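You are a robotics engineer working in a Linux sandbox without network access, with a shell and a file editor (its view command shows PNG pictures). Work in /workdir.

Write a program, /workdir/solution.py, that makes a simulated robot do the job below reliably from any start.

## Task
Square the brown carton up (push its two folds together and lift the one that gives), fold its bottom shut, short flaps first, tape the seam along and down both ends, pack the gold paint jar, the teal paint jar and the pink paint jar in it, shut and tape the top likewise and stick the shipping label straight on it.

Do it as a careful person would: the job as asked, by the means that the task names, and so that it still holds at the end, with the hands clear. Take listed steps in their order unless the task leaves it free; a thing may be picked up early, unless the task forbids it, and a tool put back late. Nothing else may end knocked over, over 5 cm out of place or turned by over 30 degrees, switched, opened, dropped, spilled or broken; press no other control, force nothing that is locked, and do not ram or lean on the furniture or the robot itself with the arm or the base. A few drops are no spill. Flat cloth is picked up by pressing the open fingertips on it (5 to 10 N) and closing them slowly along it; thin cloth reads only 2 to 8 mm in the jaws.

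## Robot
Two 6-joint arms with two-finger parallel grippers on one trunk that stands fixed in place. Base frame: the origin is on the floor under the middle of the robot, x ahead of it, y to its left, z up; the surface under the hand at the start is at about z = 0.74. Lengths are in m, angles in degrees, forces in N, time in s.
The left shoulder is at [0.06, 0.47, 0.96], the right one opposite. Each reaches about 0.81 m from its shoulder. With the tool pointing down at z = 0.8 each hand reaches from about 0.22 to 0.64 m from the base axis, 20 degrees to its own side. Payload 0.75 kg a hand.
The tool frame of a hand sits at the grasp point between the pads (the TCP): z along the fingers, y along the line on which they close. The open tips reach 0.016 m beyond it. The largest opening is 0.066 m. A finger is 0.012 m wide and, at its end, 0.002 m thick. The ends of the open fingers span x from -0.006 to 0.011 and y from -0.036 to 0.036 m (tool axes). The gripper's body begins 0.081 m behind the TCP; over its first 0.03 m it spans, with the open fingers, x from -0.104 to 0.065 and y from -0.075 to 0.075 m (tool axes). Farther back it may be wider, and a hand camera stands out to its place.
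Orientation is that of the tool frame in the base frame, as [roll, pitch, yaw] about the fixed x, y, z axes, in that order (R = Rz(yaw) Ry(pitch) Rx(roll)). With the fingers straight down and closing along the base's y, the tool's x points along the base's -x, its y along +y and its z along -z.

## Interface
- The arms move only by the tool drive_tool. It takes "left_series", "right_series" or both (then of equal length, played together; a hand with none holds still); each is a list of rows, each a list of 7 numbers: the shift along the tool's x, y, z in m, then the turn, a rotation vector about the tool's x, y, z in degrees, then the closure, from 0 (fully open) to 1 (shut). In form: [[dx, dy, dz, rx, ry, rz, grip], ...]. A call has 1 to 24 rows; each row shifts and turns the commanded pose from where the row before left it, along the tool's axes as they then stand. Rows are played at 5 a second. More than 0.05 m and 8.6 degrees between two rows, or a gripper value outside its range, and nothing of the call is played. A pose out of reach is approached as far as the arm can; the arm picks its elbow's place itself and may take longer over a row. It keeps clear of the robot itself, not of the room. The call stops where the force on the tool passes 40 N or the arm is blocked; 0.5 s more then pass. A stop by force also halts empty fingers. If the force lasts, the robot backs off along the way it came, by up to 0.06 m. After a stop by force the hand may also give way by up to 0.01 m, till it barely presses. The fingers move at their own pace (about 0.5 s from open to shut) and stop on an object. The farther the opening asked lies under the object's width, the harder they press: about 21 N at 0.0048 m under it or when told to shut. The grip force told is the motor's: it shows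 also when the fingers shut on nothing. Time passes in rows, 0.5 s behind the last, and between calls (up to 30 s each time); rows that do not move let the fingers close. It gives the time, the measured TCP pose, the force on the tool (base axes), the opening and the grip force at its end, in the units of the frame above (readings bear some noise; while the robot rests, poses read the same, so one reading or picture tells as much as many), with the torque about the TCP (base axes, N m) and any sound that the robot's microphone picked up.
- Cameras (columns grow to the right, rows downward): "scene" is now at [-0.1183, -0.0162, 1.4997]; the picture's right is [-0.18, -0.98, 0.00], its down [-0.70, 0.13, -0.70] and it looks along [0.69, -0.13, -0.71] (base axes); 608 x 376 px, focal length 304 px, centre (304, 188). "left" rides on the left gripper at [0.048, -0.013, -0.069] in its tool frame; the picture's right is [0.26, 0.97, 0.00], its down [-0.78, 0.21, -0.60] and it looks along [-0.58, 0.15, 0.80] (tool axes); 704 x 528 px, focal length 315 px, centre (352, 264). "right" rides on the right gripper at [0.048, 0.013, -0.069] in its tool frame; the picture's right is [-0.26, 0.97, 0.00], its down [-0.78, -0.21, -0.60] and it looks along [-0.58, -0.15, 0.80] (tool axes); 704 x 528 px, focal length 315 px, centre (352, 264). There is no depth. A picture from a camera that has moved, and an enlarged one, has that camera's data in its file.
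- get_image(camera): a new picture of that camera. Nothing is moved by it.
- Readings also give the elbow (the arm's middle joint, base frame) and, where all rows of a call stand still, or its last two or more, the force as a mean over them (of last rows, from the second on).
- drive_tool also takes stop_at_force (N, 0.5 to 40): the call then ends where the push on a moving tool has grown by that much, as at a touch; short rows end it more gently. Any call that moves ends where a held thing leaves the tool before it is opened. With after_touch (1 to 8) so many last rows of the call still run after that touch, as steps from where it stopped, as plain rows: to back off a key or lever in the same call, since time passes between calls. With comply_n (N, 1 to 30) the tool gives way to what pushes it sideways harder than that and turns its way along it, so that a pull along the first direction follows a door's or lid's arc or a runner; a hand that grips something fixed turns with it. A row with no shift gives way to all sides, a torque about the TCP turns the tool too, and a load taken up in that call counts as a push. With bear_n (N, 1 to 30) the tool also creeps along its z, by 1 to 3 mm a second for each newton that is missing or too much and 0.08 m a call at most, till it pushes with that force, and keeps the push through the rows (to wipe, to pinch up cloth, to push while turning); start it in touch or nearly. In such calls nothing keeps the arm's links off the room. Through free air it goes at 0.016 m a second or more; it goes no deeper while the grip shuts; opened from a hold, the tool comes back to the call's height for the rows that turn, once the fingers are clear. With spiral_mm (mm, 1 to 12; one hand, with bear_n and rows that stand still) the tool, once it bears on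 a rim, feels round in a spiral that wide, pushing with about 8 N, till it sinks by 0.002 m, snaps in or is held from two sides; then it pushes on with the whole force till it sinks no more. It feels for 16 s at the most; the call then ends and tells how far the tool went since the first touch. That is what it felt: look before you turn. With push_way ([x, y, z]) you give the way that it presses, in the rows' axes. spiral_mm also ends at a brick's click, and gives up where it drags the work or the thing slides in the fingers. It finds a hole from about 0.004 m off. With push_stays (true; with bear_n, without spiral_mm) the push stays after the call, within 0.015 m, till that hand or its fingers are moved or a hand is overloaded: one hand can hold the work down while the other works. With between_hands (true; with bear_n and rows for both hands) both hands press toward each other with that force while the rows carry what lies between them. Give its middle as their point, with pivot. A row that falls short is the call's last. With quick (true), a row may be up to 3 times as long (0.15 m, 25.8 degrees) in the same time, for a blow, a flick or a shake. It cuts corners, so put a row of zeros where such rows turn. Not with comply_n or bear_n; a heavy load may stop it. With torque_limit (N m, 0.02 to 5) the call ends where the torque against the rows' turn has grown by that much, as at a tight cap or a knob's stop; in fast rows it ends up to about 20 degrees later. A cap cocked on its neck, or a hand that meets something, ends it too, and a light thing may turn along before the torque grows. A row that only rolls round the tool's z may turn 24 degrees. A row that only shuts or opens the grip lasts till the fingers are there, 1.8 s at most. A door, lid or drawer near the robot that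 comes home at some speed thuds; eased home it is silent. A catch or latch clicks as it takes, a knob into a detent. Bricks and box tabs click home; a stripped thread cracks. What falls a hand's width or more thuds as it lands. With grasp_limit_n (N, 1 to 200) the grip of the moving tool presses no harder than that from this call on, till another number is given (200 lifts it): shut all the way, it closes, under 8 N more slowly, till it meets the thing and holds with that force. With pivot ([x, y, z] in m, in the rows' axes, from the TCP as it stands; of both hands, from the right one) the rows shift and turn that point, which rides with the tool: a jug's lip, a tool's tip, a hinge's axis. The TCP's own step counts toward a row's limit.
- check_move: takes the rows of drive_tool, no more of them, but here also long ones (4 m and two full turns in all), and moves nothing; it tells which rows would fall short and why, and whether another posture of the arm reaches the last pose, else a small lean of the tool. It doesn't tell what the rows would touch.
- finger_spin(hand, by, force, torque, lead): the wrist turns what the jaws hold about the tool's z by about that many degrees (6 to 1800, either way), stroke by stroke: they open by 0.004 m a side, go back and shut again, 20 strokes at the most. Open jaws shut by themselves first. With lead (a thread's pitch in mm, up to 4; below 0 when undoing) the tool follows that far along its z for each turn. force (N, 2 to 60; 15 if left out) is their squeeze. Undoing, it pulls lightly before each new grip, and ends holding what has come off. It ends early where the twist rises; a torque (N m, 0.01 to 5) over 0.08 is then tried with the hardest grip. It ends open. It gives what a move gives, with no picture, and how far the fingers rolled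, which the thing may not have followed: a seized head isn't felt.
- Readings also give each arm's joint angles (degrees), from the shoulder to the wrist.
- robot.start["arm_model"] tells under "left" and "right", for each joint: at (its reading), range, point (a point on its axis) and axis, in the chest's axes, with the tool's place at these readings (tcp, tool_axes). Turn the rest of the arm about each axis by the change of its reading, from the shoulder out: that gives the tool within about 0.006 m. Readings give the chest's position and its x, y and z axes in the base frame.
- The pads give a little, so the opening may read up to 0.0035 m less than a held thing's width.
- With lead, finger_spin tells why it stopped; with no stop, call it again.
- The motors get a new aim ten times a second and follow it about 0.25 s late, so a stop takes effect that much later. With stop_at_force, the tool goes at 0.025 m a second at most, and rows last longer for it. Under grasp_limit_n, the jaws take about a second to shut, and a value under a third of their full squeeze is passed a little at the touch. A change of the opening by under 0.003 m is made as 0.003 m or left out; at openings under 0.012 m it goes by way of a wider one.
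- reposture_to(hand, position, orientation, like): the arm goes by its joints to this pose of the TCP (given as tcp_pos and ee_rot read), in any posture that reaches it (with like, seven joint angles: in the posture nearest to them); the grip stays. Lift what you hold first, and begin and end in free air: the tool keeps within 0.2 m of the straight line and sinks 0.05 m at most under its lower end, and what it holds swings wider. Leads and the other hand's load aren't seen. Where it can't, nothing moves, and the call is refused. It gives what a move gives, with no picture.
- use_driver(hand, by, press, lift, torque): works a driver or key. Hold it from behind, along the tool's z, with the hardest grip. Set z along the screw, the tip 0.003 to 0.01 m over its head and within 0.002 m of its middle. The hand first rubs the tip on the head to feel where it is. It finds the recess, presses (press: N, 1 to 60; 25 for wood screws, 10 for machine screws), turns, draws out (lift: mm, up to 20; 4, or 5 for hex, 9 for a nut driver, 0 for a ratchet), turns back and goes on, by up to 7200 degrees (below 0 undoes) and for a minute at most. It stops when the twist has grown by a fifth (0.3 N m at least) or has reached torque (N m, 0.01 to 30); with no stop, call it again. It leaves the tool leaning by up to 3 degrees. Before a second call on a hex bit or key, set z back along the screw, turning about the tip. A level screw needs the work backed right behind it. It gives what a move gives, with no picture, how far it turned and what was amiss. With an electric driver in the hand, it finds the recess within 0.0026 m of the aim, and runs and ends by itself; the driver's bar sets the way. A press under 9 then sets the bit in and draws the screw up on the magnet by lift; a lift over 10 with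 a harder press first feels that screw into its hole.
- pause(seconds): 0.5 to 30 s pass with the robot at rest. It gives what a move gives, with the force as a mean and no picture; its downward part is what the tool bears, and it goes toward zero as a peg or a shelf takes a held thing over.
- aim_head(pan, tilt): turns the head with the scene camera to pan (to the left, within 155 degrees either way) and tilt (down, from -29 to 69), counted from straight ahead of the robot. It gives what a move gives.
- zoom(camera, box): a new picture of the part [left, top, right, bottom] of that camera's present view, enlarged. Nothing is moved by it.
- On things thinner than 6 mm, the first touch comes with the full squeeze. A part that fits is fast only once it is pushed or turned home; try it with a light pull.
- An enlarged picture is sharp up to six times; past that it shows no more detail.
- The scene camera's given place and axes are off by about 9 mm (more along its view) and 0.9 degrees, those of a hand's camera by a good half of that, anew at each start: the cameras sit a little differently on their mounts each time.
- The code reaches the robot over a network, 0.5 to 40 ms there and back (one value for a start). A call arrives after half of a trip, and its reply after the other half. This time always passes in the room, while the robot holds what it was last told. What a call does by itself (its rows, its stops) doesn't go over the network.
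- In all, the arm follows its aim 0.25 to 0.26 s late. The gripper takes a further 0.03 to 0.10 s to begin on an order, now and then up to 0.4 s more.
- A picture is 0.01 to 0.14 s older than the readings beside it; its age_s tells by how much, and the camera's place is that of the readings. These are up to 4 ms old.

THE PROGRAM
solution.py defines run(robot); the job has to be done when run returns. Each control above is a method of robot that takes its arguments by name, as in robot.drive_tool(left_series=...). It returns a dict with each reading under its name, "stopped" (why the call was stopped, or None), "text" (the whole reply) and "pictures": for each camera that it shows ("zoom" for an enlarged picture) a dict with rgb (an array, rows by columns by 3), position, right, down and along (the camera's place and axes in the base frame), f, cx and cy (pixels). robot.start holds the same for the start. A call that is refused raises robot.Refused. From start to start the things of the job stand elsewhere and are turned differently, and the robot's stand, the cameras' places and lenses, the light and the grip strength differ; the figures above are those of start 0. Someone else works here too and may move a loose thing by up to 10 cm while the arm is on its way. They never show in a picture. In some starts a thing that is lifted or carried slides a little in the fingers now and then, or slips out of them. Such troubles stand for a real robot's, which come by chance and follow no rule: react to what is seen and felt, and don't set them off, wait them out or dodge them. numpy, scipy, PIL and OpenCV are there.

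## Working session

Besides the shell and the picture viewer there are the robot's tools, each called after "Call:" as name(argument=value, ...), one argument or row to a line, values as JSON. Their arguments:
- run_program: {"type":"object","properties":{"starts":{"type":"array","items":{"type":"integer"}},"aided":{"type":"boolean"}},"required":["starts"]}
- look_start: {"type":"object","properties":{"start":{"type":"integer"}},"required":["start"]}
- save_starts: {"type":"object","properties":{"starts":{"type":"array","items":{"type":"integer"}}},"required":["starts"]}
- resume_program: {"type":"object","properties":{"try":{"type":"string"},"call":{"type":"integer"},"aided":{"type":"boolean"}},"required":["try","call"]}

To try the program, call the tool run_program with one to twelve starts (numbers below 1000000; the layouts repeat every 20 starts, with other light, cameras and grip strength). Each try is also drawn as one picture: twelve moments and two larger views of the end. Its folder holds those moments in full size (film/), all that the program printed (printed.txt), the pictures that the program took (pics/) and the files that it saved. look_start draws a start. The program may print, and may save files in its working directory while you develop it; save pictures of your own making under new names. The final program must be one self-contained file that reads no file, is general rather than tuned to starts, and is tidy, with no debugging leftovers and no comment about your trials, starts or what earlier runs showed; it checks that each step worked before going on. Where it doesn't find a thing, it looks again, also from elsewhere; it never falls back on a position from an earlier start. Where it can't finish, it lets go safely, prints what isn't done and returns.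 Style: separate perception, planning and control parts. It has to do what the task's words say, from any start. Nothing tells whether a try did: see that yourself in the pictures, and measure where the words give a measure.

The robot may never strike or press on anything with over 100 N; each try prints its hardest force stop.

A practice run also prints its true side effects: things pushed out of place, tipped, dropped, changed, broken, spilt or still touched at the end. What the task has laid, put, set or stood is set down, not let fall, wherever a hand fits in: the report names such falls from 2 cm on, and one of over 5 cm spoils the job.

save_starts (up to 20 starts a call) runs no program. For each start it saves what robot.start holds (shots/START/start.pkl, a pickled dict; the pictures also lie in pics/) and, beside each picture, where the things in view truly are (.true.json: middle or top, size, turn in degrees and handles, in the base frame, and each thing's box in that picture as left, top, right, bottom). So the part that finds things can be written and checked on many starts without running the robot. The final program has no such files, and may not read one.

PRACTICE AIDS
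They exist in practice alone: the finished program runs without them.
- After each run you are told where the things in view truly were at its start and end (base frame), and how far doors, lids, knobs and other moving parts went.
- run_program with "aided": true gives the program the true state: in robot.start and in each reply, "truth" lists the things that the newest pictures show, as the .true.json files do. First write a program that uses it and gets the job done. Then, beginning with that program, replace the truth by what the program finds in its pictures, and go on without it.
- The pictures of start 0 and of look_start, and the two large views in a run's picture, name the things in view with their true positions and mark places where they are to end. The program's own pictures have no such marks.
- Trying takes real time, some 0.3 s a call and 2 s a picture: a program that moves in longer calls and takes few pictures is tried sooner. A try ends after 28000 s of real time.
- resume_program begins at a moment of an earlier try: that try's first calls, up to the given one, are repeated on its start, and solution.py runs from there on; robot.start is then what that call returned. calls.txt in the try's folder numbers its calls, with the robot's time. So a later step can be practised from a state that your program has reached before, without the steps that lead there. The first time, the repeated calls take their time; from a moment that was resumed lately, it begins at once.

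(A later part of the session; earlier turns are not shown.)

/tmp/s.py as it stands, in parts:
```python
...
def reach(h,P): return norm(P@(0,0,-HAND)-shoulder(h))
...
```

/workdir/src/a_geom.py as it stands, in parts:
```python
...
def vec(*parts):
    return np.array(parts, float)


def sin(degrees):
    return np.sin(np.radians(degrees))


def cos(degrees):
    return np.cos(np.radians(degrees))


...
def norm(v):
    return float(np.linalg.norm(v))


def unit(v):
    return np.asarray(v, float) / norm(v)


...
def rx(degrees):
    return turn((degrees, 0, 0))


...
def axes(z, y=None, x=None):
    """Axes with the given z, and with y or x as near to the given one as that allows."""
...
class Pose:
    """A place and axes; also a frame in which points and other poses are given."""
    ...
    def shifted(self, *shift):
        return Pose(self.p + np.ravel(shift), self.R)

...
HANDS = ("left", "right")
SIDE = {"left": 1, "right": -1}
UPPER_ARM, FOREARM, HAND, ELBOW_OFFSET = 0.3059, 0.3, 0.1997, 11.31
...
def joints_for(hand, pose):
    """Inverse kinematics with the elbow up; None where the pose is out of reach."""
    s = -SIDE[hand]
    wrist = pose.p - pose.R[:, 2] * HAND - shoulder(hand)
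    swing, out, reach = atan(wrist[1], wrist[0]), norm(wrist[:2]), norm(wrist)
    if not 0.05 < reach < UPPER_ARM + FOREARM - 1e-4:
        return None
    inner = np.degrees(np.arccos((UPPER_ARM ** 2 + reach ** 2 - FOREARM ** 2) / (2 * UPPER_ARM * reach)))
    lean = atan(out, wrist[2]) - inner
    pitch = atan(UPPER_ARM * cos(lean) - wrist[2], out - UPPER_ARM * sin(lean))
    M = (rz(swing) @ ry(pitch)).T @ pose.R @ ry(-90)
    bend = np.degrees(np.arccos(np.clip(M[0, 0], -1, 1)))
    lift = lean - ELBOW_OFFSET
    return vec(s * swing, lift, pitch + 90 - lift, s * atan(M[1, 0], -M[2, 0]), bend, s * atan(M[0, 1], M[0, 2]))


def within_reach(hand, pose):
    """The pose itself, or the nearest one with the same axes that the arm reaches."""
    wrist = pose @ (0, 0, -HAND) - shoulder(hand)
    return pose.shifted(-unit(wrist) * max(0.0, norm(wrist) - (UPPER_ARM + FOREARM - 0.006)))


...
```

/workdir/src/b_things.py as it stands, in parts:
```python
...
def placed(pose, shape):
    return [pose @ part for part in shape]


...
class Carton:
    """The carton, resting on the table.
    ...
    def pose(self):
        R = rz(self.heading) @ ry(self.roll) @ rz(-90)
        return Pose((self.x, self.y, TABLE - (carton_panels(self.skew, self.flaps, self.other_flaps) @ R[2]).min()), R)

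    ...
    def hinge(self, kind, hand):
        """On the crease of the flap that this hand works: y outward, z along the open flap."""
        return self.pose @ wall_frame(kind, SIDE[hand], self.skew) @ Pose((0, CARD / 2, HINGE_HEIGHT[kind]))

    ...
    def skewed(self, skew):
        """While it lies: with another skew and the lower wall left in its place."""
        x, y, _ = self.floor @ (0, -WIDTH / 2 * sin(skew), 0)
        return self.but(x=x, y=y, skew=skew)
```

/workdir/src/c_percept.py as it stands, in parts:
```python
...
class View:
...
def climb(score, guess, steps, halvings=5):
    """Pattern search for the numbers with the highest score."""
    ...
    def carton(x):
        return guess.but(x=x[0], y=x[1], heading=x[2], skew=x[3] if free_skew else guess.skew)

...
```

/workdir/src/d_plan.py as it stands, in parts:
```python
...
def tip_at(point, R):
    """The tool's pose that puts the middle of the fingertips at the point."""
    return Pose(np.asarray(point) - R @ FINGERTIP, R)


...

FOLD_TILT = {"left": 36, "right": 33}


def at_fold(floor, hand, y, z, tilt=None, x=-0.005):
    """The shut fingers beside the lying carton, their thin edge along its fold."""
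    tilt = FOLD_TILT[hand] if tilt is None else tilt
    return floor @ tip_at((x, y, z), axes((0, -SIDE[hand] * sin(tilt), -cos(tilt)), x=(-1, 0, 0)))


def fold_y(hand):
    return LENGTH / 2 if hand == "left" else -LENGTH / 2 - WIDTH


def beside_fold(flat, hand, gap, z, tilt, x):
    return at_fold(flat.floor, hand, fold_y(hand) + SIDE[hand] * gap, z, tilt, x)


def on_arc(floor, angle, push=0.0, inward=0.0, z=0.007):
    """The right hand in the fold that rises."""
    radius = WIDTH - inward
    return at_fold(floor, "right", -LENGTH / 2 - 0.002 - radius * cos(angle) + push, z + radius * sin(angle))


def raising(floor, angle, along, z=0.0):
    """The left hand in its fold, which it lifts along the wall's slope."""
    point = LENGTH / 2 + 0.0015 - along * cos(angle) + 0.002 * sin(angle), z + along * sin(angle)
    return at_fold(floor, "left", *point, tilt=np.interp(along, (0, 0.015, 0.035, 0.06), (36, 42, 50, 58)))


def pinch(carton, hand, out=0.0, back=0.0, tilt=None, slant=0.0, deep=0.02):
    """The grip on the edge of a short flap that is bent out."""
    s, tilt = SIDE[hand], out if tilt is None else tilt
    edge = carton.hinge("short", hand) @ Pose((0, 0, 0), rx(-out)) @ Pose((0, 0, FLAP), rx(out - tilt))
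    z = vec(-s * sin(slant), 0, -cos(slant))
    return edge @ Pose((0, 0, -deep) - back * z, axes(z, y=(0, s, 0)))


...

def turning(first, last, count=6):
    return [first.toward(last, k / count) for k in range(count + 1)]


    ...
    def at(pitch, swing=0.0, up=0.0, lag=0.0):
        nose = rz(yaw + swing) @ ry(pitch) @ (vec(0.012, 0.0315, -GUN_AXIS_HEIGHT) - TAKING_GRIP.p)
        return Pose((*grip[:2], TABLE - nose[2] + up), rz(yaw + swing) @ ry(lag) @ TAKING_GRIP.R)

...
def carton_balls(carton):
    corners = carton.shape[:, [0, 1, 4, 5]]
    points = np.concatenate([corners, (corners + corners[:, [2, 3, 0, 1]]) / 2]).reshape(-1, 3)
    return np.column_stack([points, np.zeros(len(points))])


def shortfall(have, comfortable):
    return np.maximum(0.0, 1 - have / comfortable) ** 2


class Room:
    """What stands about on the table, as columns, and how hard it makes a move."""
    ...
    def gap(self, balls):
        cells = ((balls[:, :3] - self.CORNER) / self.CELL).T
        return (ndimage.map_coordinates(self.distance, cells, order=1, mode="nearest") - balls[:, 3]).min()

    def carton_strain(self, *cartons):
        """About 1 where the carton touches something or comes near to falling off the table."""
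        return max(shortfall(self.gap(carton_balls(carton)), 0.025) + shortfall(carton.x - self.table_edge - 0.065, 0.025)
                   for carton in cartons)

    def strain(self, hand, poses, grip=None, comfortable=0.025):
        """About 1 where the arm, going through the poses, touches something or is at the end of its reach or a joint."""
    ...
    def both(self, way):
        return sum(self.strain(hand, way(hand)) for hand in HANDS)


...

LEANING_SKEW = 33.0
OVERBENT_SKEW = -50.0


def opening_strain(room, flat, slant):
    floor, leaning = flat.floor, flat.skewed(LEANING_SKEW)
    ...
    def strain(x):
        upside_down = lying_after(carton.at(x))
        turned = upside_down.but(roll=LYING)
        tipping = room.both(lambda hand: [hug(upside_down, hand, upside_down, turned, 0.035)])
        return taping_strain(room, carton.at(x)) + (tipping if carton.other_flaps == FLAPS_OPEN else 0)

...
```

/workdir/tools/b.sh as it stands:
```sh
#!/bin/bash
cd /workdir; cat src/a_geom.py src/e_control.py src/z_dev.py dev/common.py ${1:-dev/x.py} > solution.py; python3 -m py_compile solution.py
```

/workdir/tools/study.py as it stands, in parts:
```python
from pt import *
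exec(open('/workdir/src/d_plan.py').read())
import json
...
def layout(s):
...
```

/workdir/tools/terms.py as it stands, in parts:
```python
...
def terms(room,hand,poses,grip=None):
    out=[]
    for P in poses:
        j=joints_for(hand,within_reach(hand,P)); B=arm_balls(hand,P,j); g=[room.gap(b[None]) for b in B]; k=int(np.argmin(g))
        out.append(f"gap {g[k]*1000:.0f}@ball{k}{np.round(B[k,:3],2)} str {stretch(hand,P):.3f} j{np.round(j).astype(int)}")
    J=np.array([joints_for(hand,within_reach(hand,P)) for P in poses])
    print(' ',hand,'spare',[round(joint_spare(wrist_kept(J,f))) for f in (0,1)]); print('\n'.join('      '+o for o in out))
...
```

View /workdir/v/a.png

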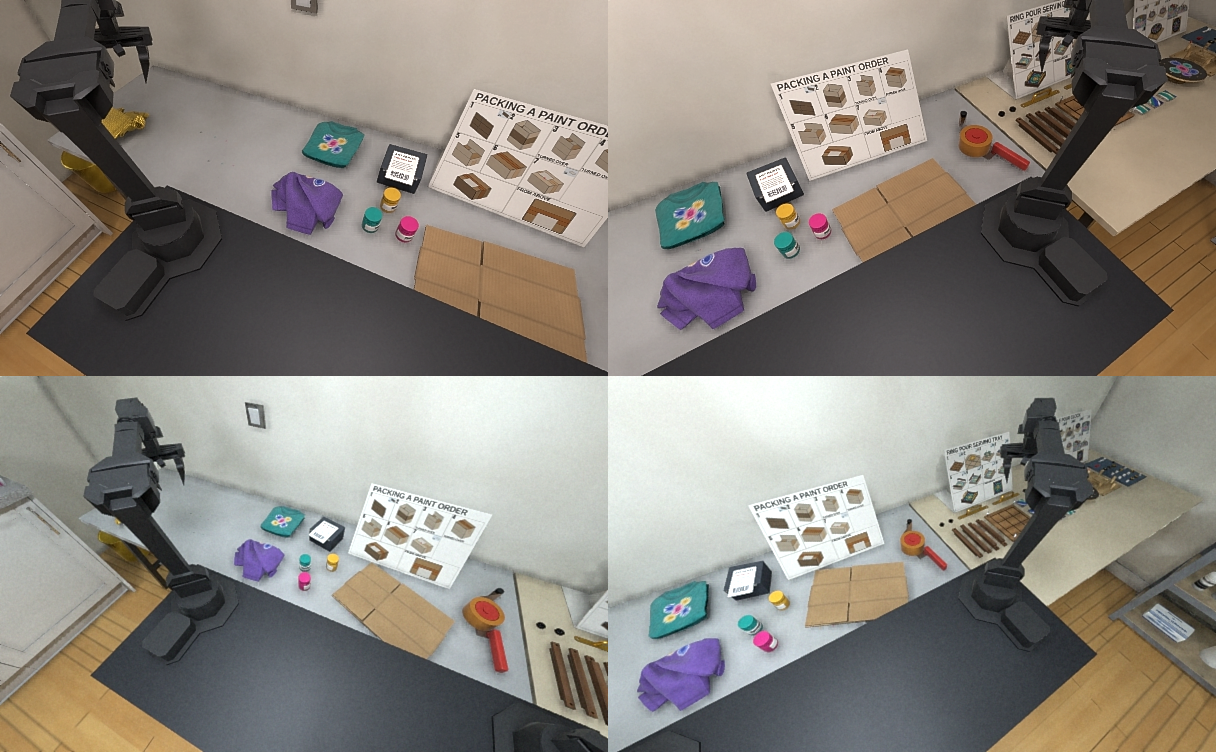

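```bash
cd /workdir; python3 - <<'E'
s=open('src/d_plan.py').read()
a=s.index('def pinch(carton'); b=s.index('def turning(')
s=s[:a]+'''def pinch(carton, hand, out, back=0.0, tilt=None, slant=0.0, aside=0.0, deep=0.02):
    """The grip on the edge of a short flap that is bent out. The hand tilts outward and slants along the edge."""
    s, tilt = SIDE[hand], out if tilt is None else tilt
    edge = carton.hinge("short", hand) @ Pose((0, 0, 0), rx(-out)) @ Pose((s * aside, 0, FLAP), rx(out - tilt))
    z = vec(-s * sin(slant), 0, -cos(slant))
    return edge @ Pose((deep - back) * z, axes(z, y=(0, s, 0)))


def standing_up(lying, standing, hand, slant, splay):
    """The ways to the lying carton's near flap, round with it and off it. The grip takes out some of the skew."""
    def grip(carton, out, back=0.0):
        return pinch(carton, hand, out, back, splay, slant, aside=0.022, deep=0.025)

    way = turning(lying.but(skew=HELD_SKEW), standing.but(skew=HELD_SKEW))
    return ([Pose(grip(lying, 6, back).p, grip(way[0], 6).R) for back in (0.06, 0.03, 0)] + [grip(way[0], splay)],
            [grip(carton, splay).shifted(0, 0, 0.024) for carton in way] + [grip(way[-1], splay).shifted(0, 0, 0.008)],
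            [grip(way[-1], 12), grip(way[-1], 12).shifted(0, 0, 0.055)])


'''+s[b:]
s=s.replace('FOLD_TILT = {"left": 36, "right": 33}\n','FOLD_TILT = {"left": 36, "right": 33}\nLEANING_SKEW, HELD_SKEW, OVERBENT_SKEW = 33.0, 15.0, -50.0\n')
s=s.replace('LEANING_SKEW = 33.0\nOVERBENT_SKEW = -50.0\n\n\n','')
s=s.replace('''def at_fold(floor, hand, y, z, tilt=None, x=-0.005):''','''def at_fold(floor, hand, y, z, tilt=None):''').replace("floor @ tip_at((x, y, z), axes((0, -SIDE","floor @ tip_at((0, y, z), axes((0, -SIDE")
s=s.replace('''def beside_fold(flat, hand, gap, z, tilt, x):
    return at_fold(flat.floor, hand, fold_y(hand) + SIDE[hand] * gap, z, tilt, x)''','''def beside_fold(floor, hand, gap, z, tilt=None):
    return at_fold(floor, hand, fold_y(hand) + SIDE[hand] * gap, z, tilt)''')
open('src/d_plan.py','w').write(s)
E
cd tools; cat > g2.py <<'E'
from terms import *
def ways(lying,standing,sl,out): return {h:sum(standing_up(lying,standing,h,s,out),[]) for h,s in zip(HANDS,sl)}
def tumble_strain(room,lying,standing,sl,out):
    W=ways(lying,standing,sl,out)
    return room.carton_strain(*turning(lying,standing,3), standing.but(skew=OVERBENT_SKEW)) + room.both(W.get)
def open_ways(flat,along):
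    floor=flat.floor@Pose((along,0,0))
    return {"left": [beside_fold(floor, "left", 0.018, 0), raising(floor, 80, 0.035), raising(floor, 115, 0.06)],
            "right": [beside_fold(floor, "right", 0.018, 0), on_arc(floor, 60), on_arc(floor, 115)]}
def open_strain(room,flat,along):
    return room.carton_strain(flat, flat.skewed(-26.0)) + room.both(open_ways(flat,along).get)+shortfall(.05-abs(along),.02)
if __name__=='__main__':
  for s in map(int,sys.argv[1:]):
    L=layout(s); room=Room(L['fixed']+placed(L['gun'],GUN),L['edge']); flat=L['flat']
    def parts(x):
        f=flat.at(x[:3]); ly=f.skewed(33.); return open_strain(room,f,x[3]),tumble_strain(room,ly,ly.but(roll=STANDING).at((L['edge']+.09,x[4],0)),x[5:7],x[7])
    t0=time.time(); x,top=climb(lambda x:-sum(parts(x))-.01*((x[7]-25)/4)**2-.01*(x[3]/.01)**2,(.405+L['dx']*.5,-.2+L['dy']*.8,0,-.005,0,48,50,25),(.015,.03,6,.01,.03,4,4,4),2); print(s,L['dx'],L['dy'],x,np.round(parts(x),2),round(time.time()-t0))
    if s in (0,4):
        f=flat.at(x[:3]); ly=f.skewed(33.); W=ways(ly,ly.but(roll=STANDING).at((L['edge']+.09,x[4],0)),x[5:7],x[7]); print(round(room.gap(carton_balls(f)),3))
        for h in HANDS: terms(room,h,W[h][:6]+W[h][-3:]); terms(room,h,open_ways(f,x[3])[h])
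E
(python3 g2.py 0 1 2 3 6 7 9 > /tmp/o1 &  python3 g2.py 4 10 11 12 14 15 16 > /tmp/o2; wait); cat /tmp/o1 /tmp/o2
```

```text
0 0.0 0.0 [ 0.368 -0.2   10.5   -0.    -0.015 55.    73.    45.   ] [0.   0.73] 9
0.029
  left spare [7, -59]
      gap 35@ball12[ 0.21 -0.09  0.85] str 0.549 j[ 83  46  61 -27  66  55]
      gap 25@ball11[ 0.22 -0.08  0.85] str 0.542 j[ 82  47  64 -28  62  56]
      gap 7@ball7[ 0.16 -0.05  0.85] str 0.537 j[ 80  49  67 -29  58  57]
      gap 28@ball7[ 0.17 -0.    0.87] str 0.495 j[ 78  38  82 -31  52  58]
      gap 52@ball7[ 0.17 -0.    0.89] str 0.497 j[ 78  36  81 -29  55  56]
      gap 86@ball12[ 0.25 -0.    0.89] str 0.486 j[71 26 85 -9 58 37]
      gap 130@ball4[0.42 0.1  0.95] str 0.514 j[ 36  38  75  47 114  -3]
      gap 147@ball4[0.41 0.06 0.97] str 0.530 j[ 40  40  69  51 114   3]
      gap 196@ball4[0.41 0.06 1.02] str 0.542 j[ 40  37  64  54 119  10]
  left spare [30, -3]
      gap 53@ball0[0.31 0.11 0.79] str 0.428 j[ 54  40 101  71  15  -2]
      gap 64@ball0[0.31 0.1  0.8 ] str 0.413 j[ 53  39 105 118  23 -48]
      gap 34@ball0[0.31 0.13 0.8 ] str 0.370 j[ 50  35 116 133  35 -65]
  right spare [15, -15]
      gap 52@ball6[ 0.22 -0.4   0.89] str 0.193 j[ 10  -8 154  54  33 -90]
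      gap 37@ball6[ 0.22 -0.38  0.86] str 0.195 j[ 17  -2 154  66  27 -97]
      gap 27@ball6[ 0.22 -0.36  0.84] str 0.202 j[  22    5  152   81   24 -108]
      gap 55@ball6[ 0.25 -0.4   0.84] str 0.219 j[  10    7  149   70   29 -108]
      gap 63@ball6[ 0.25 -0.4   0.87] str 0.222 j[ 10   1 148  60  31 -97]
      gap 99@ball12[ 0.28 -0.31  0.87] str 0.268 j[ 17  -5 139  36  50 -56]
      gap 148@ball12[ 0.26 -0.17  0.96] str 0.435 j[ 29  29 100  58 107  -4]
      gap 164@ball12[ 0.27 -0.13  0.97] str 0.463 j[ 32  32  92  62 107   2]
      gap 187@ball9[ 0.45 -0.23  1.07] str 0.473 j[ 32  27  89  64 111  10]
  right spare [37, 2]
      gap 33@ball1[ 0.43 -0.5   0.8 ] str 0.373 j[ -7  33 115  42  51 -50]
      gap 136@ball4[ 0.48 -0.36  0.98] str 0.367 j[  7  11 117  39  61 -25]
      gap 166@ball4[ 0.46 -0.23  0.99] str 0.387 j[ 29  13 112  42  51  -7]
1 0.05 0.05 [ 0.445 -0.242  0.     0.     0.03  32.    54.    25.   ] [1.79 0.  ] 7
2 0.0 0.05 [ 0.375 -0.22  -1.5   -0.025  0.037 52.    82.    50.   ] [0.16 0.3 ] 11
3 0.0 0.2 [ 0.398 -0.047 -3.    -0.028  0.045 47.    78.    30.   ] [0.01 0.01] 10
6 0.05 0.05 [ 0.37  -0.182  9.    -0.    -0.015 50.    67.    50.   ] [0.   1.18] 10
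7 0.0 0.0 [ 0.398 -0.275  0.     0.    -0.03  48.    74.    39.   ] [0.1  0.05] 10
9 0.0 0.1 [ 0.375 -0.09  12.    -0.    -0.015 55.    62.    45.   ] [0.   0.73] 9
4 0.0 0.1 [ 0.412 -0.15   0.    -0.022  0.015 46.    51.    23.   ] [1.34 0.51] 13
0.017
  left spare [10, -43]
      gap 35@ball7[0.19 0.   0.88] str 0.480 j[ 80  36  86 -48  56  79]
      gap 20@ball7[0.21 0.01 0.85] str 0.477 j[ 78  38  87 -50  52  80]
      gap 27@ball7[0.22 0.01 0.83] str 0.477 j[ 75  40  88 -53  49  82]
      gap 36@ball7[0.23 0.03 0.85] str 0.457 j[ 74  36  93 -54  47  82]
      gap 49@ball7[0.23 0.03 0.87] str 0.459 j[ 74  33  93 -51  49  79]
      gap 110@ball7[0.22 0.06 0.95] str 0.462 j[ 70  23  92 -27  54  55]
      gap 142@ball4[0.42 0.12 0.98] str 0.509 j[ 39  31  77  35 109  14]
      gap 139@ball4[0.42 0.11 0.98] str 0.514 j[ 40  32  75  36 109  16]
      gap 193@ball4[0.42 0.11 1.03] str 0.531 j[ 40  30  69  38 116  21]
  left spare [28, 6]
      gap -2@ball4[0.47 0.13 0.84] str 0.443 j[ 41  42  97  62  30 -11]
      gap 12@ball4[0.47 0.13 0.85] str 0.432 j[ 39  41 100  88  36 -35]
      gap 18@ball4[0.47 0.17 0.86] str 0.403 j[ 34  38 108  98  45 -49]
  right spare [-170, 9]
      gap 12@ball7[ 0.2  -0.32  0.85] str 0.151 j[  49    0  162 -162   29 -169]
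      gap 12@ball6[ 0.21 -0.28  0.84] str 0.176 j[  49    8  157 -164   32 -167]
      gap 26@ball6[ 0.22 -0.26  0.82] str 0.203 j[  49   14  152 -164   34 -166]
      gap 32@ball6[ 0.23 -0.28  0.83] str 0.191 j[  44   12  155 -171   33 -164]
      gap 38@ball6[ 0.23 -0.28  0.85] str 0.191 j[  44    5  154 -169   26 -166]
      gap 87@ball7[ 0.23 -0.28  0.92] str 0.239 j[ 44 -10 145  16  10  15]
      gap 157@ball12[ 0.27 -0.12  0.97] str 0.458 j[37 22 93 50 91 29]
      gap 156@ball12[ 0.27 -0.1   0.96] str 0.467 j[38 25 90 50 90 30]
      gap 204@ball12[ 0.27 -0.1   1.02] str 0.484 j[38 21 85 50 96 37]
  right spare [40, -14]
      gap 18@ball1[ 0.39 -0.46  0.8 ] str 0.334 j[  0  30 124  56  41 -48]
      gap 140@ball4[ 0.47 -0.33  0.98] str 0.358 j[ 15  10 119  43  50 -13]
      gap 145@ball4[ 0.47 -0.19  0.99] str 0.416 j[ 35  18 104  40  44   9]
10 0.1 0.2 [ 0.432 -0.017 -3.    -0.01   0.037 32.    58.    27.   ] [0. 0.] 13
11 0.1 0.15 [ 0.406 -0.05  -6.     0.     0.03  33.    66.    33.   ] [0.04 0.23] 8
12 0.0 0.15 [ 0.39  -0.095 -6.    -0.018  0.12  46.    83.    30.   ] [0.02 0.04] 10
14 0.0 0.1 [ 0.371 -0.135 21.     0.03   0.007 51.    46.    37.   ] [2.03 1.65] 9
15 0.05 0.0 [ 0.43  -0.245  0.    -0.007 -0.015 37.    59.    26.   ] [0. 0.] 10
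16 0.05 0.05 [ 0.438 -0.22   3.     0.01   0.007 38.    50.    26.   ] [13.84 12.06] 9
```

```bash
cd /workdir; for r in 037 038 039; do echo "== $r"; sed -n '/^def run/,$p' runs/${r}_start10/solution.py | cut -c1-220; grep -A400 "gap 15\|gap 40" runs/${r}_start10/log.txt | grep -v "^--" | cut -c1-170 | head -34; done
```

```text
== 037
def run(robot):
    d=Dev(robot,'/workdir/runs/036_start10/st_square.pkl'); c=d.c; d.spy.n=84
    K=show(d,'start'); K2=Pose((.40,-.04,TABLE+.123),np.column_stack([(0,1,0),(1,0,0),(0,0,-1)]))
    hug(d,K,K2,.1135); d.save('tumbled'); K=show(d,'RES upright'); d.zoom(K.p,.25)
    short_flaps(d,K,(95,)); d.save('short95'); d.zoom(K.p,.25)
== 038
def run(robot):
    d=Dev(robot,'/workdir/runs/036_start10/st_square.pkl'); c=d.c; d.spy.n=84
    c.move(right=[c.want('right').shifted(0,-.1,.1)])
    K=show(d,'start'); K2=Pose((.40,-.04,TABLE+.123),np.column_stack([(0,1,0),(1,0,0),(0,0,-1)]))
    hug(d,K,K2,.1135); d.save('tumbled'); K=show(d,'RES upright'); d.zoom(K.p,.25)
    short_flaps(d,K,(95,)); d.save('short95'); d.zoom(K.p,.25)
   TRUTH gap 40 K=[0.4193 0.0097 0.818 ] u=[-0.05  1.   -0.  ] w=[ 1.    0.05 -0.  ] res=0.0006 | C[0.419, 0.019, 0.742] yaw-87.0 tilt0 bw=97 fbf=1 ltf=1 lw=83 rw=83
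#89 t=162.7 l p=[0.409 0.153 0.824] e=[ 1 -1  2] r=[0 0 0] F=[-5  5  4] w=0.0655 g=0 room=21
#89 t=162.7 r p=[ 0.423 -0.134  0.822] e=[ 1  0 -1] r=[0 0 0] F=[-7 -6  4] w=0.066 g=0 room=31
   TRUTH gap 15 K=[0.4194 0.0074 0.8178] u=[-0.05  1.   -0.  ] w=[1.   0.05 0.  ] res=0.0008 | C[0.419, 0.019, 0.742] yaw-87.0 tilt0 bw=99 fbf=1 ltf=1 lw=81 rw=81
#91 t=164.0 l p=[0.41  0.14  0.823] e=[2 1 1] r=[0 0 0] F=[-5  8  4] w=0.0655 g=0 room=18
#91 t=164.0 r p=[ 0.424 -0.122  0.82 ] e=[ 2 -3 -2] r=[0 0 0] F=[-6 -8  3] w=0.066 g=0 room=31
   TRUTH hug gap 0 K=[0.4388 0.0058 0.8433] u=[-0.21  0.95 -0.24] w=[0.98 0.22 0.01] res=0.0007 | C[0.436, 0.022, 0.769] yaw-77.0 tilt14 bw=118 fbf=1 ltf=1 lw=62 rw=62
#92 t=164.9 l p=[0.41  0.135 0.822] e=[1 0 0] r=[0 0 0] F=[-6  7  4] w=0.0655 g=0 room=18
#92 t=164.9 r p=[ 0.424 -0.118  0.82 ] e=[ 2 -3 -2] r=[0 0 0] F=[-6 -7  4] w=0.066 g=0 room=31
   TRUTH hug gap -0.004 K=[0.4437 0.0054 0.849 ] u=[-0.26  0.92 -0.3 ] w=[0.96 0.27 0.  ] res=0.0006 | C[0.438, 0.025, 0.775] yaw-74.0 tilt18 bw=124 fbf=1 ltf=1 lw=57 rw=
#93 t=165.8 l p=[0.41  0.131 0.822] e=[2 0 0] r=[0 0 0] F=[-7  7  5] w=0.0655 g=0 room=17
#93 t=165.8 r p=[ 0.423 -0.114  0.821] e=[ 2 -2 -2] r=[0 0 0] F=[-6 -7  3] w=0.066 g=0 room=30
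   TRUTH hug gap -0.008 K=[0.4461 0.005  0.8546] u=[-0.27  0.89 -0.36] w=[0.96 0.29 0.  ] res=0.0006 | C[0.44, 0.025, 0.781] yaw-73.0 tilt21 bw=128 fbf=1 ltf=1 lw=52 rw=5
#95 t=167.2 l p=[0.408 0.132 0.838] e=[-1  2 -4] r=[1 0 0] F=[  6  -3 -10] w=0.0655 g=0 room=19
#95 t=167.2 r p=[ 0.424 -0.113  0.841] e=[ 2 -1 -1] r=[0 0 0] F=[ 6  3 -8] w=0.066 g=0 room=28
   TRUTH hug 0 K=[0.4448 0.0084 0.8623] u=[-0.27  0.89 -0.36] w=[ 0.96  0.27 -0.07] res=0.0007 | C[0.435, 0.026, 0.788] yaw-73.0 tilt22 bw=127 fbf=1 ltf=1 lw=53 rw=53
      off [25. -1. 24.] [-22.   0.  13.]
== 039
def run(robot):
    d=Dev(robot,'/workdir/runs/036_start10/st_square.pkl'); c=d.c; d.spy.n=84
    c.move(right=[c.want('right').shifted(0,-.1,.1)])
    K=show(d,'start'); beta=42; a=vec(1,0,0); dirn=unit(vec(0,-1,1))
    def hand(h,C,gap,up=0):
        s=SIDE[h]; R=axes(-s*a*cos(beta)+dirn*sin(beta),x=dirn+s*a)
        return (C@Pose(s*a*(.1135+gap)-R@(-.006,0,.016),R)).shifted(0,0,up)
    for h in HANDS: go(c,h,hand(h,K,.04,.1))
    c.move(**{h:[OPEN,hand(h,K,.04),hand(h,K,.024)] for h in HANDS}); c.settle(*HANDS)
    for g in np.arange(.022,-.001,-.002):
        c.move(**{h:hand(h,K,g) for h in HANDS},step=.001); C,th,_=truth_carton(d); n=vec(sin(th),cos(th),0); s=vec(-cos(th),sin(th),0); o=[]
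        for h in HANDS:
            for y in (-.035,.035):
                X=C.inverse()@(c.pose(h)@(-.006,y,.016))-(SIDE[h]*.11,0,0); o.append(np.round(1000*vec(SIDE[h]*(X@n)-.0035,X@s,X[2])))
        log(f'RES {g:.3f} th={th}',C.p,np.round(C.R[:,0],2),*o,c.reading['left_ft_force'][1],c.reading['right_ft_force'][1])
        if abs(g-.012)<1e-4: d.pic('left'); d.pic('right')
```

```bash
cd /workdir; python3 - <<'E'
s=open('src/d_plan.py').read()
s=s.replace("return pinch(carton, hand, out, back, splay, slant, aside=0.022, deep=0.025)","return pinch(carton, hand, out, back, splay, slant, 0.058 + 0.009 * SIDE[hand] - 0.011 / cos(slant), 0.025)")
open('src/d_plan.py','w').write(s)
E
cd tools; cat > g3.py <<'E'
from g2 import *
room=Room([],.19); C=Carton(.4,0,0,LYING,33.)
ys=np.arange(-.28,.06,.04)
for h in HANDS:
  for splay in (30,42):
    for sl in ((40,50,58) if h=='left' else (45,58,68)):
        st=C.but(roll=STANDING)
        end=[round(room.strain(h,sum(standing_up(C,st.at((x,y,0)),h,sl,splay),[])[-4:]),1) for x in (.28,.33,.38) for y in (-.06,0)]
        rows=[' '.join(f"{min(9.9,room.strain(h,sum(standing_up(C.at((x,y,0)),st.at((.28,-.03,0)),h,sl,splay),[])[:8])):.1f}" for y in ys) for x in (.35,.375,.40,.44)]
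        print(h[0],splay,sl,'end',*end,'|',' | '.join(rows))
E
python3 g3.py
```

```text
l 30 40 end 0.1 0.0 3.5 0.5 11.1 4.9 | 4.8 0.5 0.4 0.4 0.4 0.4 0.4 0.4 0.4 | 4.9 0.6 0.3 0.3 0.3 0.3 0.3 0.3 0.3 | 5.1 0.4 0.0 0.0 0.0 0.0 0.0 0.0 0.0 | 6.5 1.3 0.0 0.0 0.0 0.0 0.0 0.0 0.0
l 30 50 end 2.0 0.4 7.1 3.3 16.8 9.2 | 8.9 2.2 0.0 0.0 0.0 0.0 0.0 0.0 0.0 | 9.4 2.5 0.0 0.0 0.0 0.0 0.0 0.0 0.0 | 9.9 2.9 0.0 0.0 0.0 0.0 0.0 0.0 0.0 | 9.9 3.8 0.1 0.0 0.0 0.0 0.0 0.0 0.0
l 30 58 end 3.8 1.6 10.1 5.6 21.2 12.7 | 9.9 4.8 0.3 0.0 0.0 0.0 0.0 0.0 0.0 | 9.9 5.4 0.4 0.0 0.0 0.0 0.0 0.0 0.0 | 9.9 6.1 0.7 0.0 0.0 0.0 0.0 0.0 0.0 | 9.9 7.8 1.6 0.0 0.0 0.0 0.0 0.0 0.0
l 42 40 end 0.0 0.0 1.6 0.0 7.8 2.9 | 2.0 0.3 0.3 0.3 0.3 0.3 0.3 0.3 0.3 | 2.2 0.2 0.2 0.2 0.2 0.2 0.2 0.2 0.2 | 2.5 0.0 0.0 0.0 0.0 0.0 0.0 0.0 0.0 | 3.6 0.0 0.0 0.0 0.0 0.0 0.0 0.0 0.0
l 42 50 end 0.5 0.1 4.6 1.5 13.2 6.9 | 4.7 0.2 0.0 0.0 0.0 0.0 0.0 0.0 0.0 | 5.1 0.4 0.0 0.0 0.0 0.0 0.0 0.0 0.0 | 5.8 0.7 0.0 0.0 0.0 0.0 0.0 0.0 0.0 | 7.4 1.7 0.0 0.0 0.0 0.0 0.0 0.0 0.0
l 42 58 end 2.3 1.0 7.7 4.1 17.9 10.5 | 9.4 2.4 0.0 0.0 0.0 0.0 0.0 0.0 0.0 | 9.9 2.9 0.0 0.0 0.0 0.0 0.0 0.0 0.0 | 9.9 3.5 0.0 0.0 0.0 0.0 0.0 0.0 0.0 | 9.9 5.0 0.4 0.0 0.0 0.0 0.0 0.0 0.0Traceback (most recent call last):
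  File "/workdir/tools/g3.py", line 9, in <module>
    rows=[' '.join(f"{min(9.9,room.strain(h,sum(standing_up(C.at((x,y,0)),st.at((.28,-.03,0)),h,sl,splay),[])[:8])):.1f}" for y in ys) for x in (.35,.375,.40,.44)]
          ~~~~~~~~^^^^^^^^^^^^^^^^^^^^^^^^^^^^^^^^^^^^^^^^^^^^^^^^^^^^^^^^^^^^^^^^^^^^^^^^^^^^^^^^^^^^^^^^^^^^^^^^^^^^^^^^^^^^^^^^^^^^
  File "/workdir/tools/g3.py", line 9, in <genexpr>
    rows=[' '.join(f"{min(9.9,room.strain(h,sum(standing_up(C.at((x,y,0)),st.at((.28,-.03,0)),h,sl,splay),[])[:8])):.1f}" for y in ys) for x in (.35,.375,.40,.44)]
                              ~~~~~~~~~~~^^^^^^^^^^^^^^^^^^^^^^^^^^^^^^^^^^^^^^^^^^^^^^^^^^^^^^^^^^^^^^^^^^^^^^^^^
  File "<string>", line 277, in strain
ValueError: setting an array element with a sequence. The requested array has an inhomogeneous shape after 1 dimensions. The detected shape was (8,) + inhomogeneous part.
```

```bash
cd /workdir; python3 - <<'E'
s=open('src/a_geom.py').read()
s=s.replace("return pose.shifted(-unit(wrist) * max(0.0, norm(wrist) - (UPPER_ARM + FOREARM - 0.006)))","return pose.shifted(unit(wrist) * np.clip(norm(wrist), 0.06, UPPER_ARM + FOREARM - 0.006) - wrist)")
s=s.replace('''    if not 0.05 < reach < UPPER_ARM + FOREARM - 1e-4:
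        return None
''','').replace('"""Inverse kinematics with the elbow up; None where the pose is out of reach."""','"""Inverse kinematics with the elbow up and the wrist bent forward, for a pose within reach."""')
open('src/a_geom.py','w').write(s)
E
cd tools; sed -i 's/for h in HANDS:/for h in HANDS[1:]:/' g3.py; python3 g3.py
```

```text
r 30 45 end 0.0 0.0 0.0 0.0 0.0 0.0 | 5.6 6.0 6.0 8.2 9.5 9.9 9.9 7.3 5.8 | 3.3 4.0 4.1 5.8 7.0 9.9 9.9 5.8 4.2 | 1.1 1.5 1.7 2.1 4.5 5.7 9.9 9.9 2.6 | 0.0 0.0 0.1 0.1 1.6 3.9 5.1 9.9 2.1
r 30 58 end 0.0 0.0 0.0 0.0 0.0 0.0 | 3.6 3.9 4.0 5.5 6.5 3.9 6.4 4.1 3.1 | 1.5 1.7 1.7 1.9 4.4 5.2 5.8 2.9 1.4 | 0.1 0.2 0.2 0.1 1.6 3.7 4.6 2.4 0.2 | 0.0 0.0 0.0 0.0 0.0 1.3 4.0 1.1 0.4
r 30 68 end 0.0 0.0 0.0 0.0 0.4 0.2 | 2.1 2.2 2.1 2.0 4.6 5.6 5.4 2.0 2.0 | 0.9 0.9 0.9 0.9 1.0 4.2 9.9 0.9 0.9 | 0.0 0.0 0.0 0.0 0.0 0.1 3.8 0.0 0.0 | 0.0 0.0 0.0 0.0 0.0 0.0 0.0 0.0 0.0
r 42 45 end 0.0 0.0 0.0 0.0 0.0 0.0 | 4.8 5.3 5.9 5.9 5.4 4.7 4.7 5.0 5.4 | 2.5 2.8 3.3 3.3 2.9 2.5 2.6 2.8 3.2 | 0.9 1.0 1.2 1.2 1.0 0.9 1.0 1.1 1.4 | 0.0 0.0 0.0 0.0 0.0 0.0 0.0 0.1 0.3
r 42 58 end 0.0 0.0 0.0 0.0 0.0 0.0 | 2.5 2.7 2.9 2.7 2.4 2.4 2.6 2.9 3.2 | 1.0 1.1 1.2 1.1 1.0 1.1 1.2 1.5 1.8 | 0.1 0.1 0.1 0.1 0.1 0.1 0.2 0.4 0.7 | 0.0 0.0 0.0 0.0 0.0 0.0 0.0 0.3 0.5
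r 42 68 end 0.0 0.0 0.0 0.0 0.2 0.0 | 1.5 1.5 1.5 1.5 1.5 1.6 1.8 2.1 6.7 | 0.7 0.7 0.7 0.7 0.7 0.7 0.8 1.3 1.6 | 0.0 0.0 0.0 0.0 0.0 0.0 0.0 0.0 0.0 | 0.0 0.0 0.0 0.0 0.0 0.0 0.0 0.0 0.0
```

```bash
cd /workdir/tools; cat > g3.py <<'E'
from g2 import *
room=Room([],.19); C=Carton(.4,0,0,LYING,33.)
ys=np.arange(-.28,.06,.04); h='left'
for splay in (8,):
    for sl in (35,45,52):
        st=C.but(roll=STANDING)
        rows=[' '.join(f"{min(9.9,room.strain(h,sum(standing_up(C.at((x,y,hd)),st.at((.28,-.03,0)),h,sl,splay),[])[:6])):.1f}" for y in ys) for x,hd in ((.33,0),(.36,0),(.40,0),(.36,-20),(.36,20))]
        print(h[0],splay,sl,'|','\n   | '.join(rows))
        for hd in (0,20,40,60):
            print('   end',hd,*[round(room.strain(h,sum(standing_up(C.at((.37,-.15,0)),st.at((x,y,hd)),h,sl,splay),[])[-6:]),1) for x in (.30,.35,.40) for y in (-.1,-.05,0,.05)])
E
python3 g3.py
```

```text
l 8 35 | 9.9 8.2 2.3 1.0 1.0 1.0 1.0 1.0 1.0
   | 9.9 8.0 2.1 1.0 1.0 1.0 1.0 1.0 1.0
   | 9.9 7.2 1.3 0.1 0.1 0.1 0.1 0.1 0.1
   | 0.5 0.1 0.1 0.1 0.1 0.1 0.1 0.1 0.1
   | 9.9 9.9 9.9 9.9 6.1 1.3 1.0 1.0 1.0
   end 0 8.9 3.3 0.5 0.1 18.0 9.2 4.3 1.4 31.1 19.3 11.2 6.4
   end 20 0.9 0.0 0.0 0.0 2.8 0.2 0.0 0.0 9.0 3.4 0.6 0.0
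   end 40 0.7 0.0 0.0 0.0 1.8 0.1 0.0 0.0 3.8 0.8 0.0 0.0
   end 60 0.8 0.0 0.0 0.0 2.0 0.1 0.0 0.0 3.8 0.8 0.0 0.0
l 8 45 | 9.9 9.9 2.8 0.4 0.4 0.4 0.4 0.4 0.4
   | 9.9 9.9 2.8 0.4 0.4 0.4 0.4 0.4 0.4
   | 9.9 9.9 2.8 0.0 0.0 0.0 0.0 0.0 0.0
   | 1.8 0.0 0.0 0.0 0.0 0.0 0.0 0.0 0.0
   | 9.9 9.9 9.9 9.9 5.9 0.8 0.4 0.4 0.4
   end 0 13.0 6.2 2.8 1.1 23.7 13.8 7.9 5.3 38.8 25.8 16.8 11.0
   end 20 1.9 0.1 0.0 0.0 4.6 1.3 0.1 0.0 11.8 5.4 2.4 0.7
   end 40 1.0 0.0 0.0 0.0 2.5 0.3 0.0 0.0 4.9 1.4 0.0 0.0
   end 60 0.7 0.0 0.0 0.0 1.8 0.1 0.0 0.0 3.8 0.8 0.0 0.0
l 8 52 | 9.9 9.9 3.5 0.1 0.1 0.1 0.1 0.1 0.1
   | 9.9 9.9 3.8 0.1 0.1 0.1 0.1 0.1 0.1
   | 9.9 9.9 4.3 0.1 0.0 0.0 0.0 0.0 0.0
   | 3.3 0.0 0.0 0.0 0.0 0.0 0.0 0.0 0.0
   | 9.9 9.9 9.9 9.9 5.9 0.6 0.1 0.1 0.1
   end 0 15.6 8.3 5.2 2.4 27.3 16.9 10.5 7.6 43.5 30.0 20.4 14.3
   end 20 2.8 0.3 0.0 0.0 5.8 2.5 0.4 0.3 13.5 6.9 3.6 1.7
   end 40 1.1 0.0 0.0 0.0 2.8 0.4 0.0 0.0 5.6 1.8 0.1 0.0
   end 60 0.5 0.0 0.0 0.0 1.7 0.1 0.0 0.0 3.7 0.8 0.0 0.0
```

```bash
cd /workdir
grep "TRUTH" runs/034_start10/log.txt | grep -v "K=" | cut -c1-200 | head -32
```

```text
   TRUTH RES touch 0.007 L=[0.1114 0.    ] R=[-0.2611  0.0058] dist=0.3725 push=7 bw=178 lw=2 rw=2
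   TRUTH RES touch 0.007 L=[0.111  0.0002] R=[-0.2612  0.0067] dist=0.3723 push=8 bw=178 lw=2 rw=2
   TRUTH RES push L=[ 0.1135 -0.0003] R=[-0.258   0.0212] dist=0.3721 push=13 bw=175 lw=5 rw=5
   TRUTH RES push L=[ 0.1144 -0.0003] R=[-0.2565  0.02  ] dist=0.3714 push=17 bw=173 lw=7 rw=7
   TRUTH RES push L=[ 0.115  -0.0001] R=[-0.2556  0.0193] dist=0.3711 push=19 bw=173 lw=7 rw=7
   TRUTH RES push L=[ 0.1151 -0.0002] R=[-0.2552  0.0191] dist=0.3708 push=22 bw=173 lw=7 rw=7
   TRUTH RES arc 23 gain=0.0066 L=[ 0.1152 -0.0001] R=[-0.243   0.0654] dist=0.3642 push=12 bw=155 lw=25 rw=25
   TRUTH arc 58 L=[ 0.1149 -0.0001] R=[-0.1882  0.1339] dist=0.3314 push=3 bw=122 lw=58 rw=58
   TRUTH RES arc 80 L=[ 0.1149 -0.0001] R=[-0.1388  0.1528] dist=0.2963 push=8 bw=100 lw=80 rw=80
   TRUTH RES slide 0.015 L=[0.114  0.0096] R=[-0.1378  0.1526] dist=0.2897 push=7 bw=98 lw=82 rw=82
   TRUTH RES slide 0.035 L=[0.1106 0.0302] R=[-0.1376  0.1528] dist=0.2769 push=5 bw=92 lw=88 rw=88
   TRUTH RES slide 0.06 L=[0.1057 0.0549] R=[-0.1373  0.153 ] dist=0.2621 push=7 bw=86 lw=94 rw=94
   TRUTH RES both 92 L=[0.1182 0.0557] R=[-0.1069  0.1528] dist=0.2452 push=10 C[0.396, 0.031, 0.769] yaw-85.0 tilt14 bw=78 lw=102 rw=102
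   TRUTH RES both 104 L=[0.1293 0.0544] R=[-0.0756  0.1517] dist=0.2269 push=9 C[0.397, 0.04, 0.767] yaw-84.0 tilt13 bw=70 lw=110 rw=110
   TRUTH RES both 115 L=[0.1428 0.0514] R=[-0.0525  0.145 ] dist=0.2166 push=13 C[0.399, 0.035, 0.757] yaw-85.0 tilt8 bw=64 lw=116 rw=116
   TRUTH RES back from 115 L=[0.0975 0.0594] R=[-0.1471  0.1501] dist=0.2609 push=-7 C[0.399, 0.017, 0.742] yaw-86.0 tilt0 bw=123 lw=57 rw=57
   TRUTH RES both 92 L=[0.116  0.0578] R=[-0.1066  0.1527] dist=0.2420 push=8 C[0.399, 0.017, 0.742] yaw-86.0 tilt0 bw=123 lw=57 rw=57
   TRUTH RES both 104 L=[0.1278 0.0577] R=[-0.0756  0.1494] dist=0.2231 push=8 C[0.399, 0.017, 0.742] yaw-86.0 tilt0 bw=123 lw=57 rw=57
   TRUTH RES both 115 L=[0.14   0.0544] R=[-0.0493  0.141 ] dist=0.2082 push=9 C[0.399, 0.017, 0.742] yaw-86.0 tilt0 bw=123 lw=57 rw=57
   TRUTH RES held L=[0.1412 0.0519] R=[-0.0468  0.1399] dist=0.2076 push=1 C[0.399, 0.017, 0.742] yaw-86.0 tilt0 bw=123 lw=57 rw=57
   TRUTH RES back from 115 L=[0.0976 0.0596] R=[-0.1474  0.1508] dist=0.2614 push=-7 C[0.399, 0.017, 0.742] yaw-86.0 tilt0 bw=123 lw=57 rw=57
   TRUTH RES both 92 L=[0.1164 0.0576] R=[-0.1065  0.1537] dist=0.2427 push=7 C[0.399, 0.017, 0.742] yaw-86.0 tilt0 bw=123 lw=57 rw=57
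   TRUTH RES both 104 L=[0.1291 0.057 ] R=[-0.0756  0.1493] dist=0.2246 push=8 C[0.399, 0.017, 0.742] yaw-86.0 tilt0 bw=123 lw=57 rw=57
   TRUTH RES both 128 L=[0.1506 0.0474] R=[-0.0217  0.1233] dist=0.1882 push=10 C[0.398, 0.044, 0.742] yaw-86.0 tilt0 bw=129 lw=51 rw=51
   TRUTH RES back from 128 L=[0.0952 0.0591] R=[-0.1549  0.1477] dist=0.2653 push=-6 C[0.398, 0.043, 0.742] yaw-86.0 tilt0 bw=131 lw=49 rw=49
   TRUTH RES both 92 L=[0.1168 0.0589] R=[-0.1067  0.1534] dist=0.2427 push=6 C[0.398, 0.043, 0.742] yaw-86.0 tilt0 bw=131 lw=49 rw=49
   TRUTH RES both 104 L=[0.1279 0.0573] R=[-0.0765  0.15  ] dist=0.2245 push=7 C[0.398, 0.043, 0.742] yaw-86.0 tilt0 bw=131 lw=49 rw=49
   TRUTH RES both 136 L=[0.1568 0.0419] R=[-0.0072  0.1093] dist=0.1773 push=10 C[0.397, 0.064, 0.742] yaw-87.0 tilt0 bw=136 lw=44 rw=44
   TRUTH RES back from 136 L=[0.0947 0.0598] R=[-0.1555  0.148 ] dist=0.2654 push=-7 C[0.397, 0.06, 0.742] yaw-87.0 tilt0 bw=140 lw=40 rw=40
```

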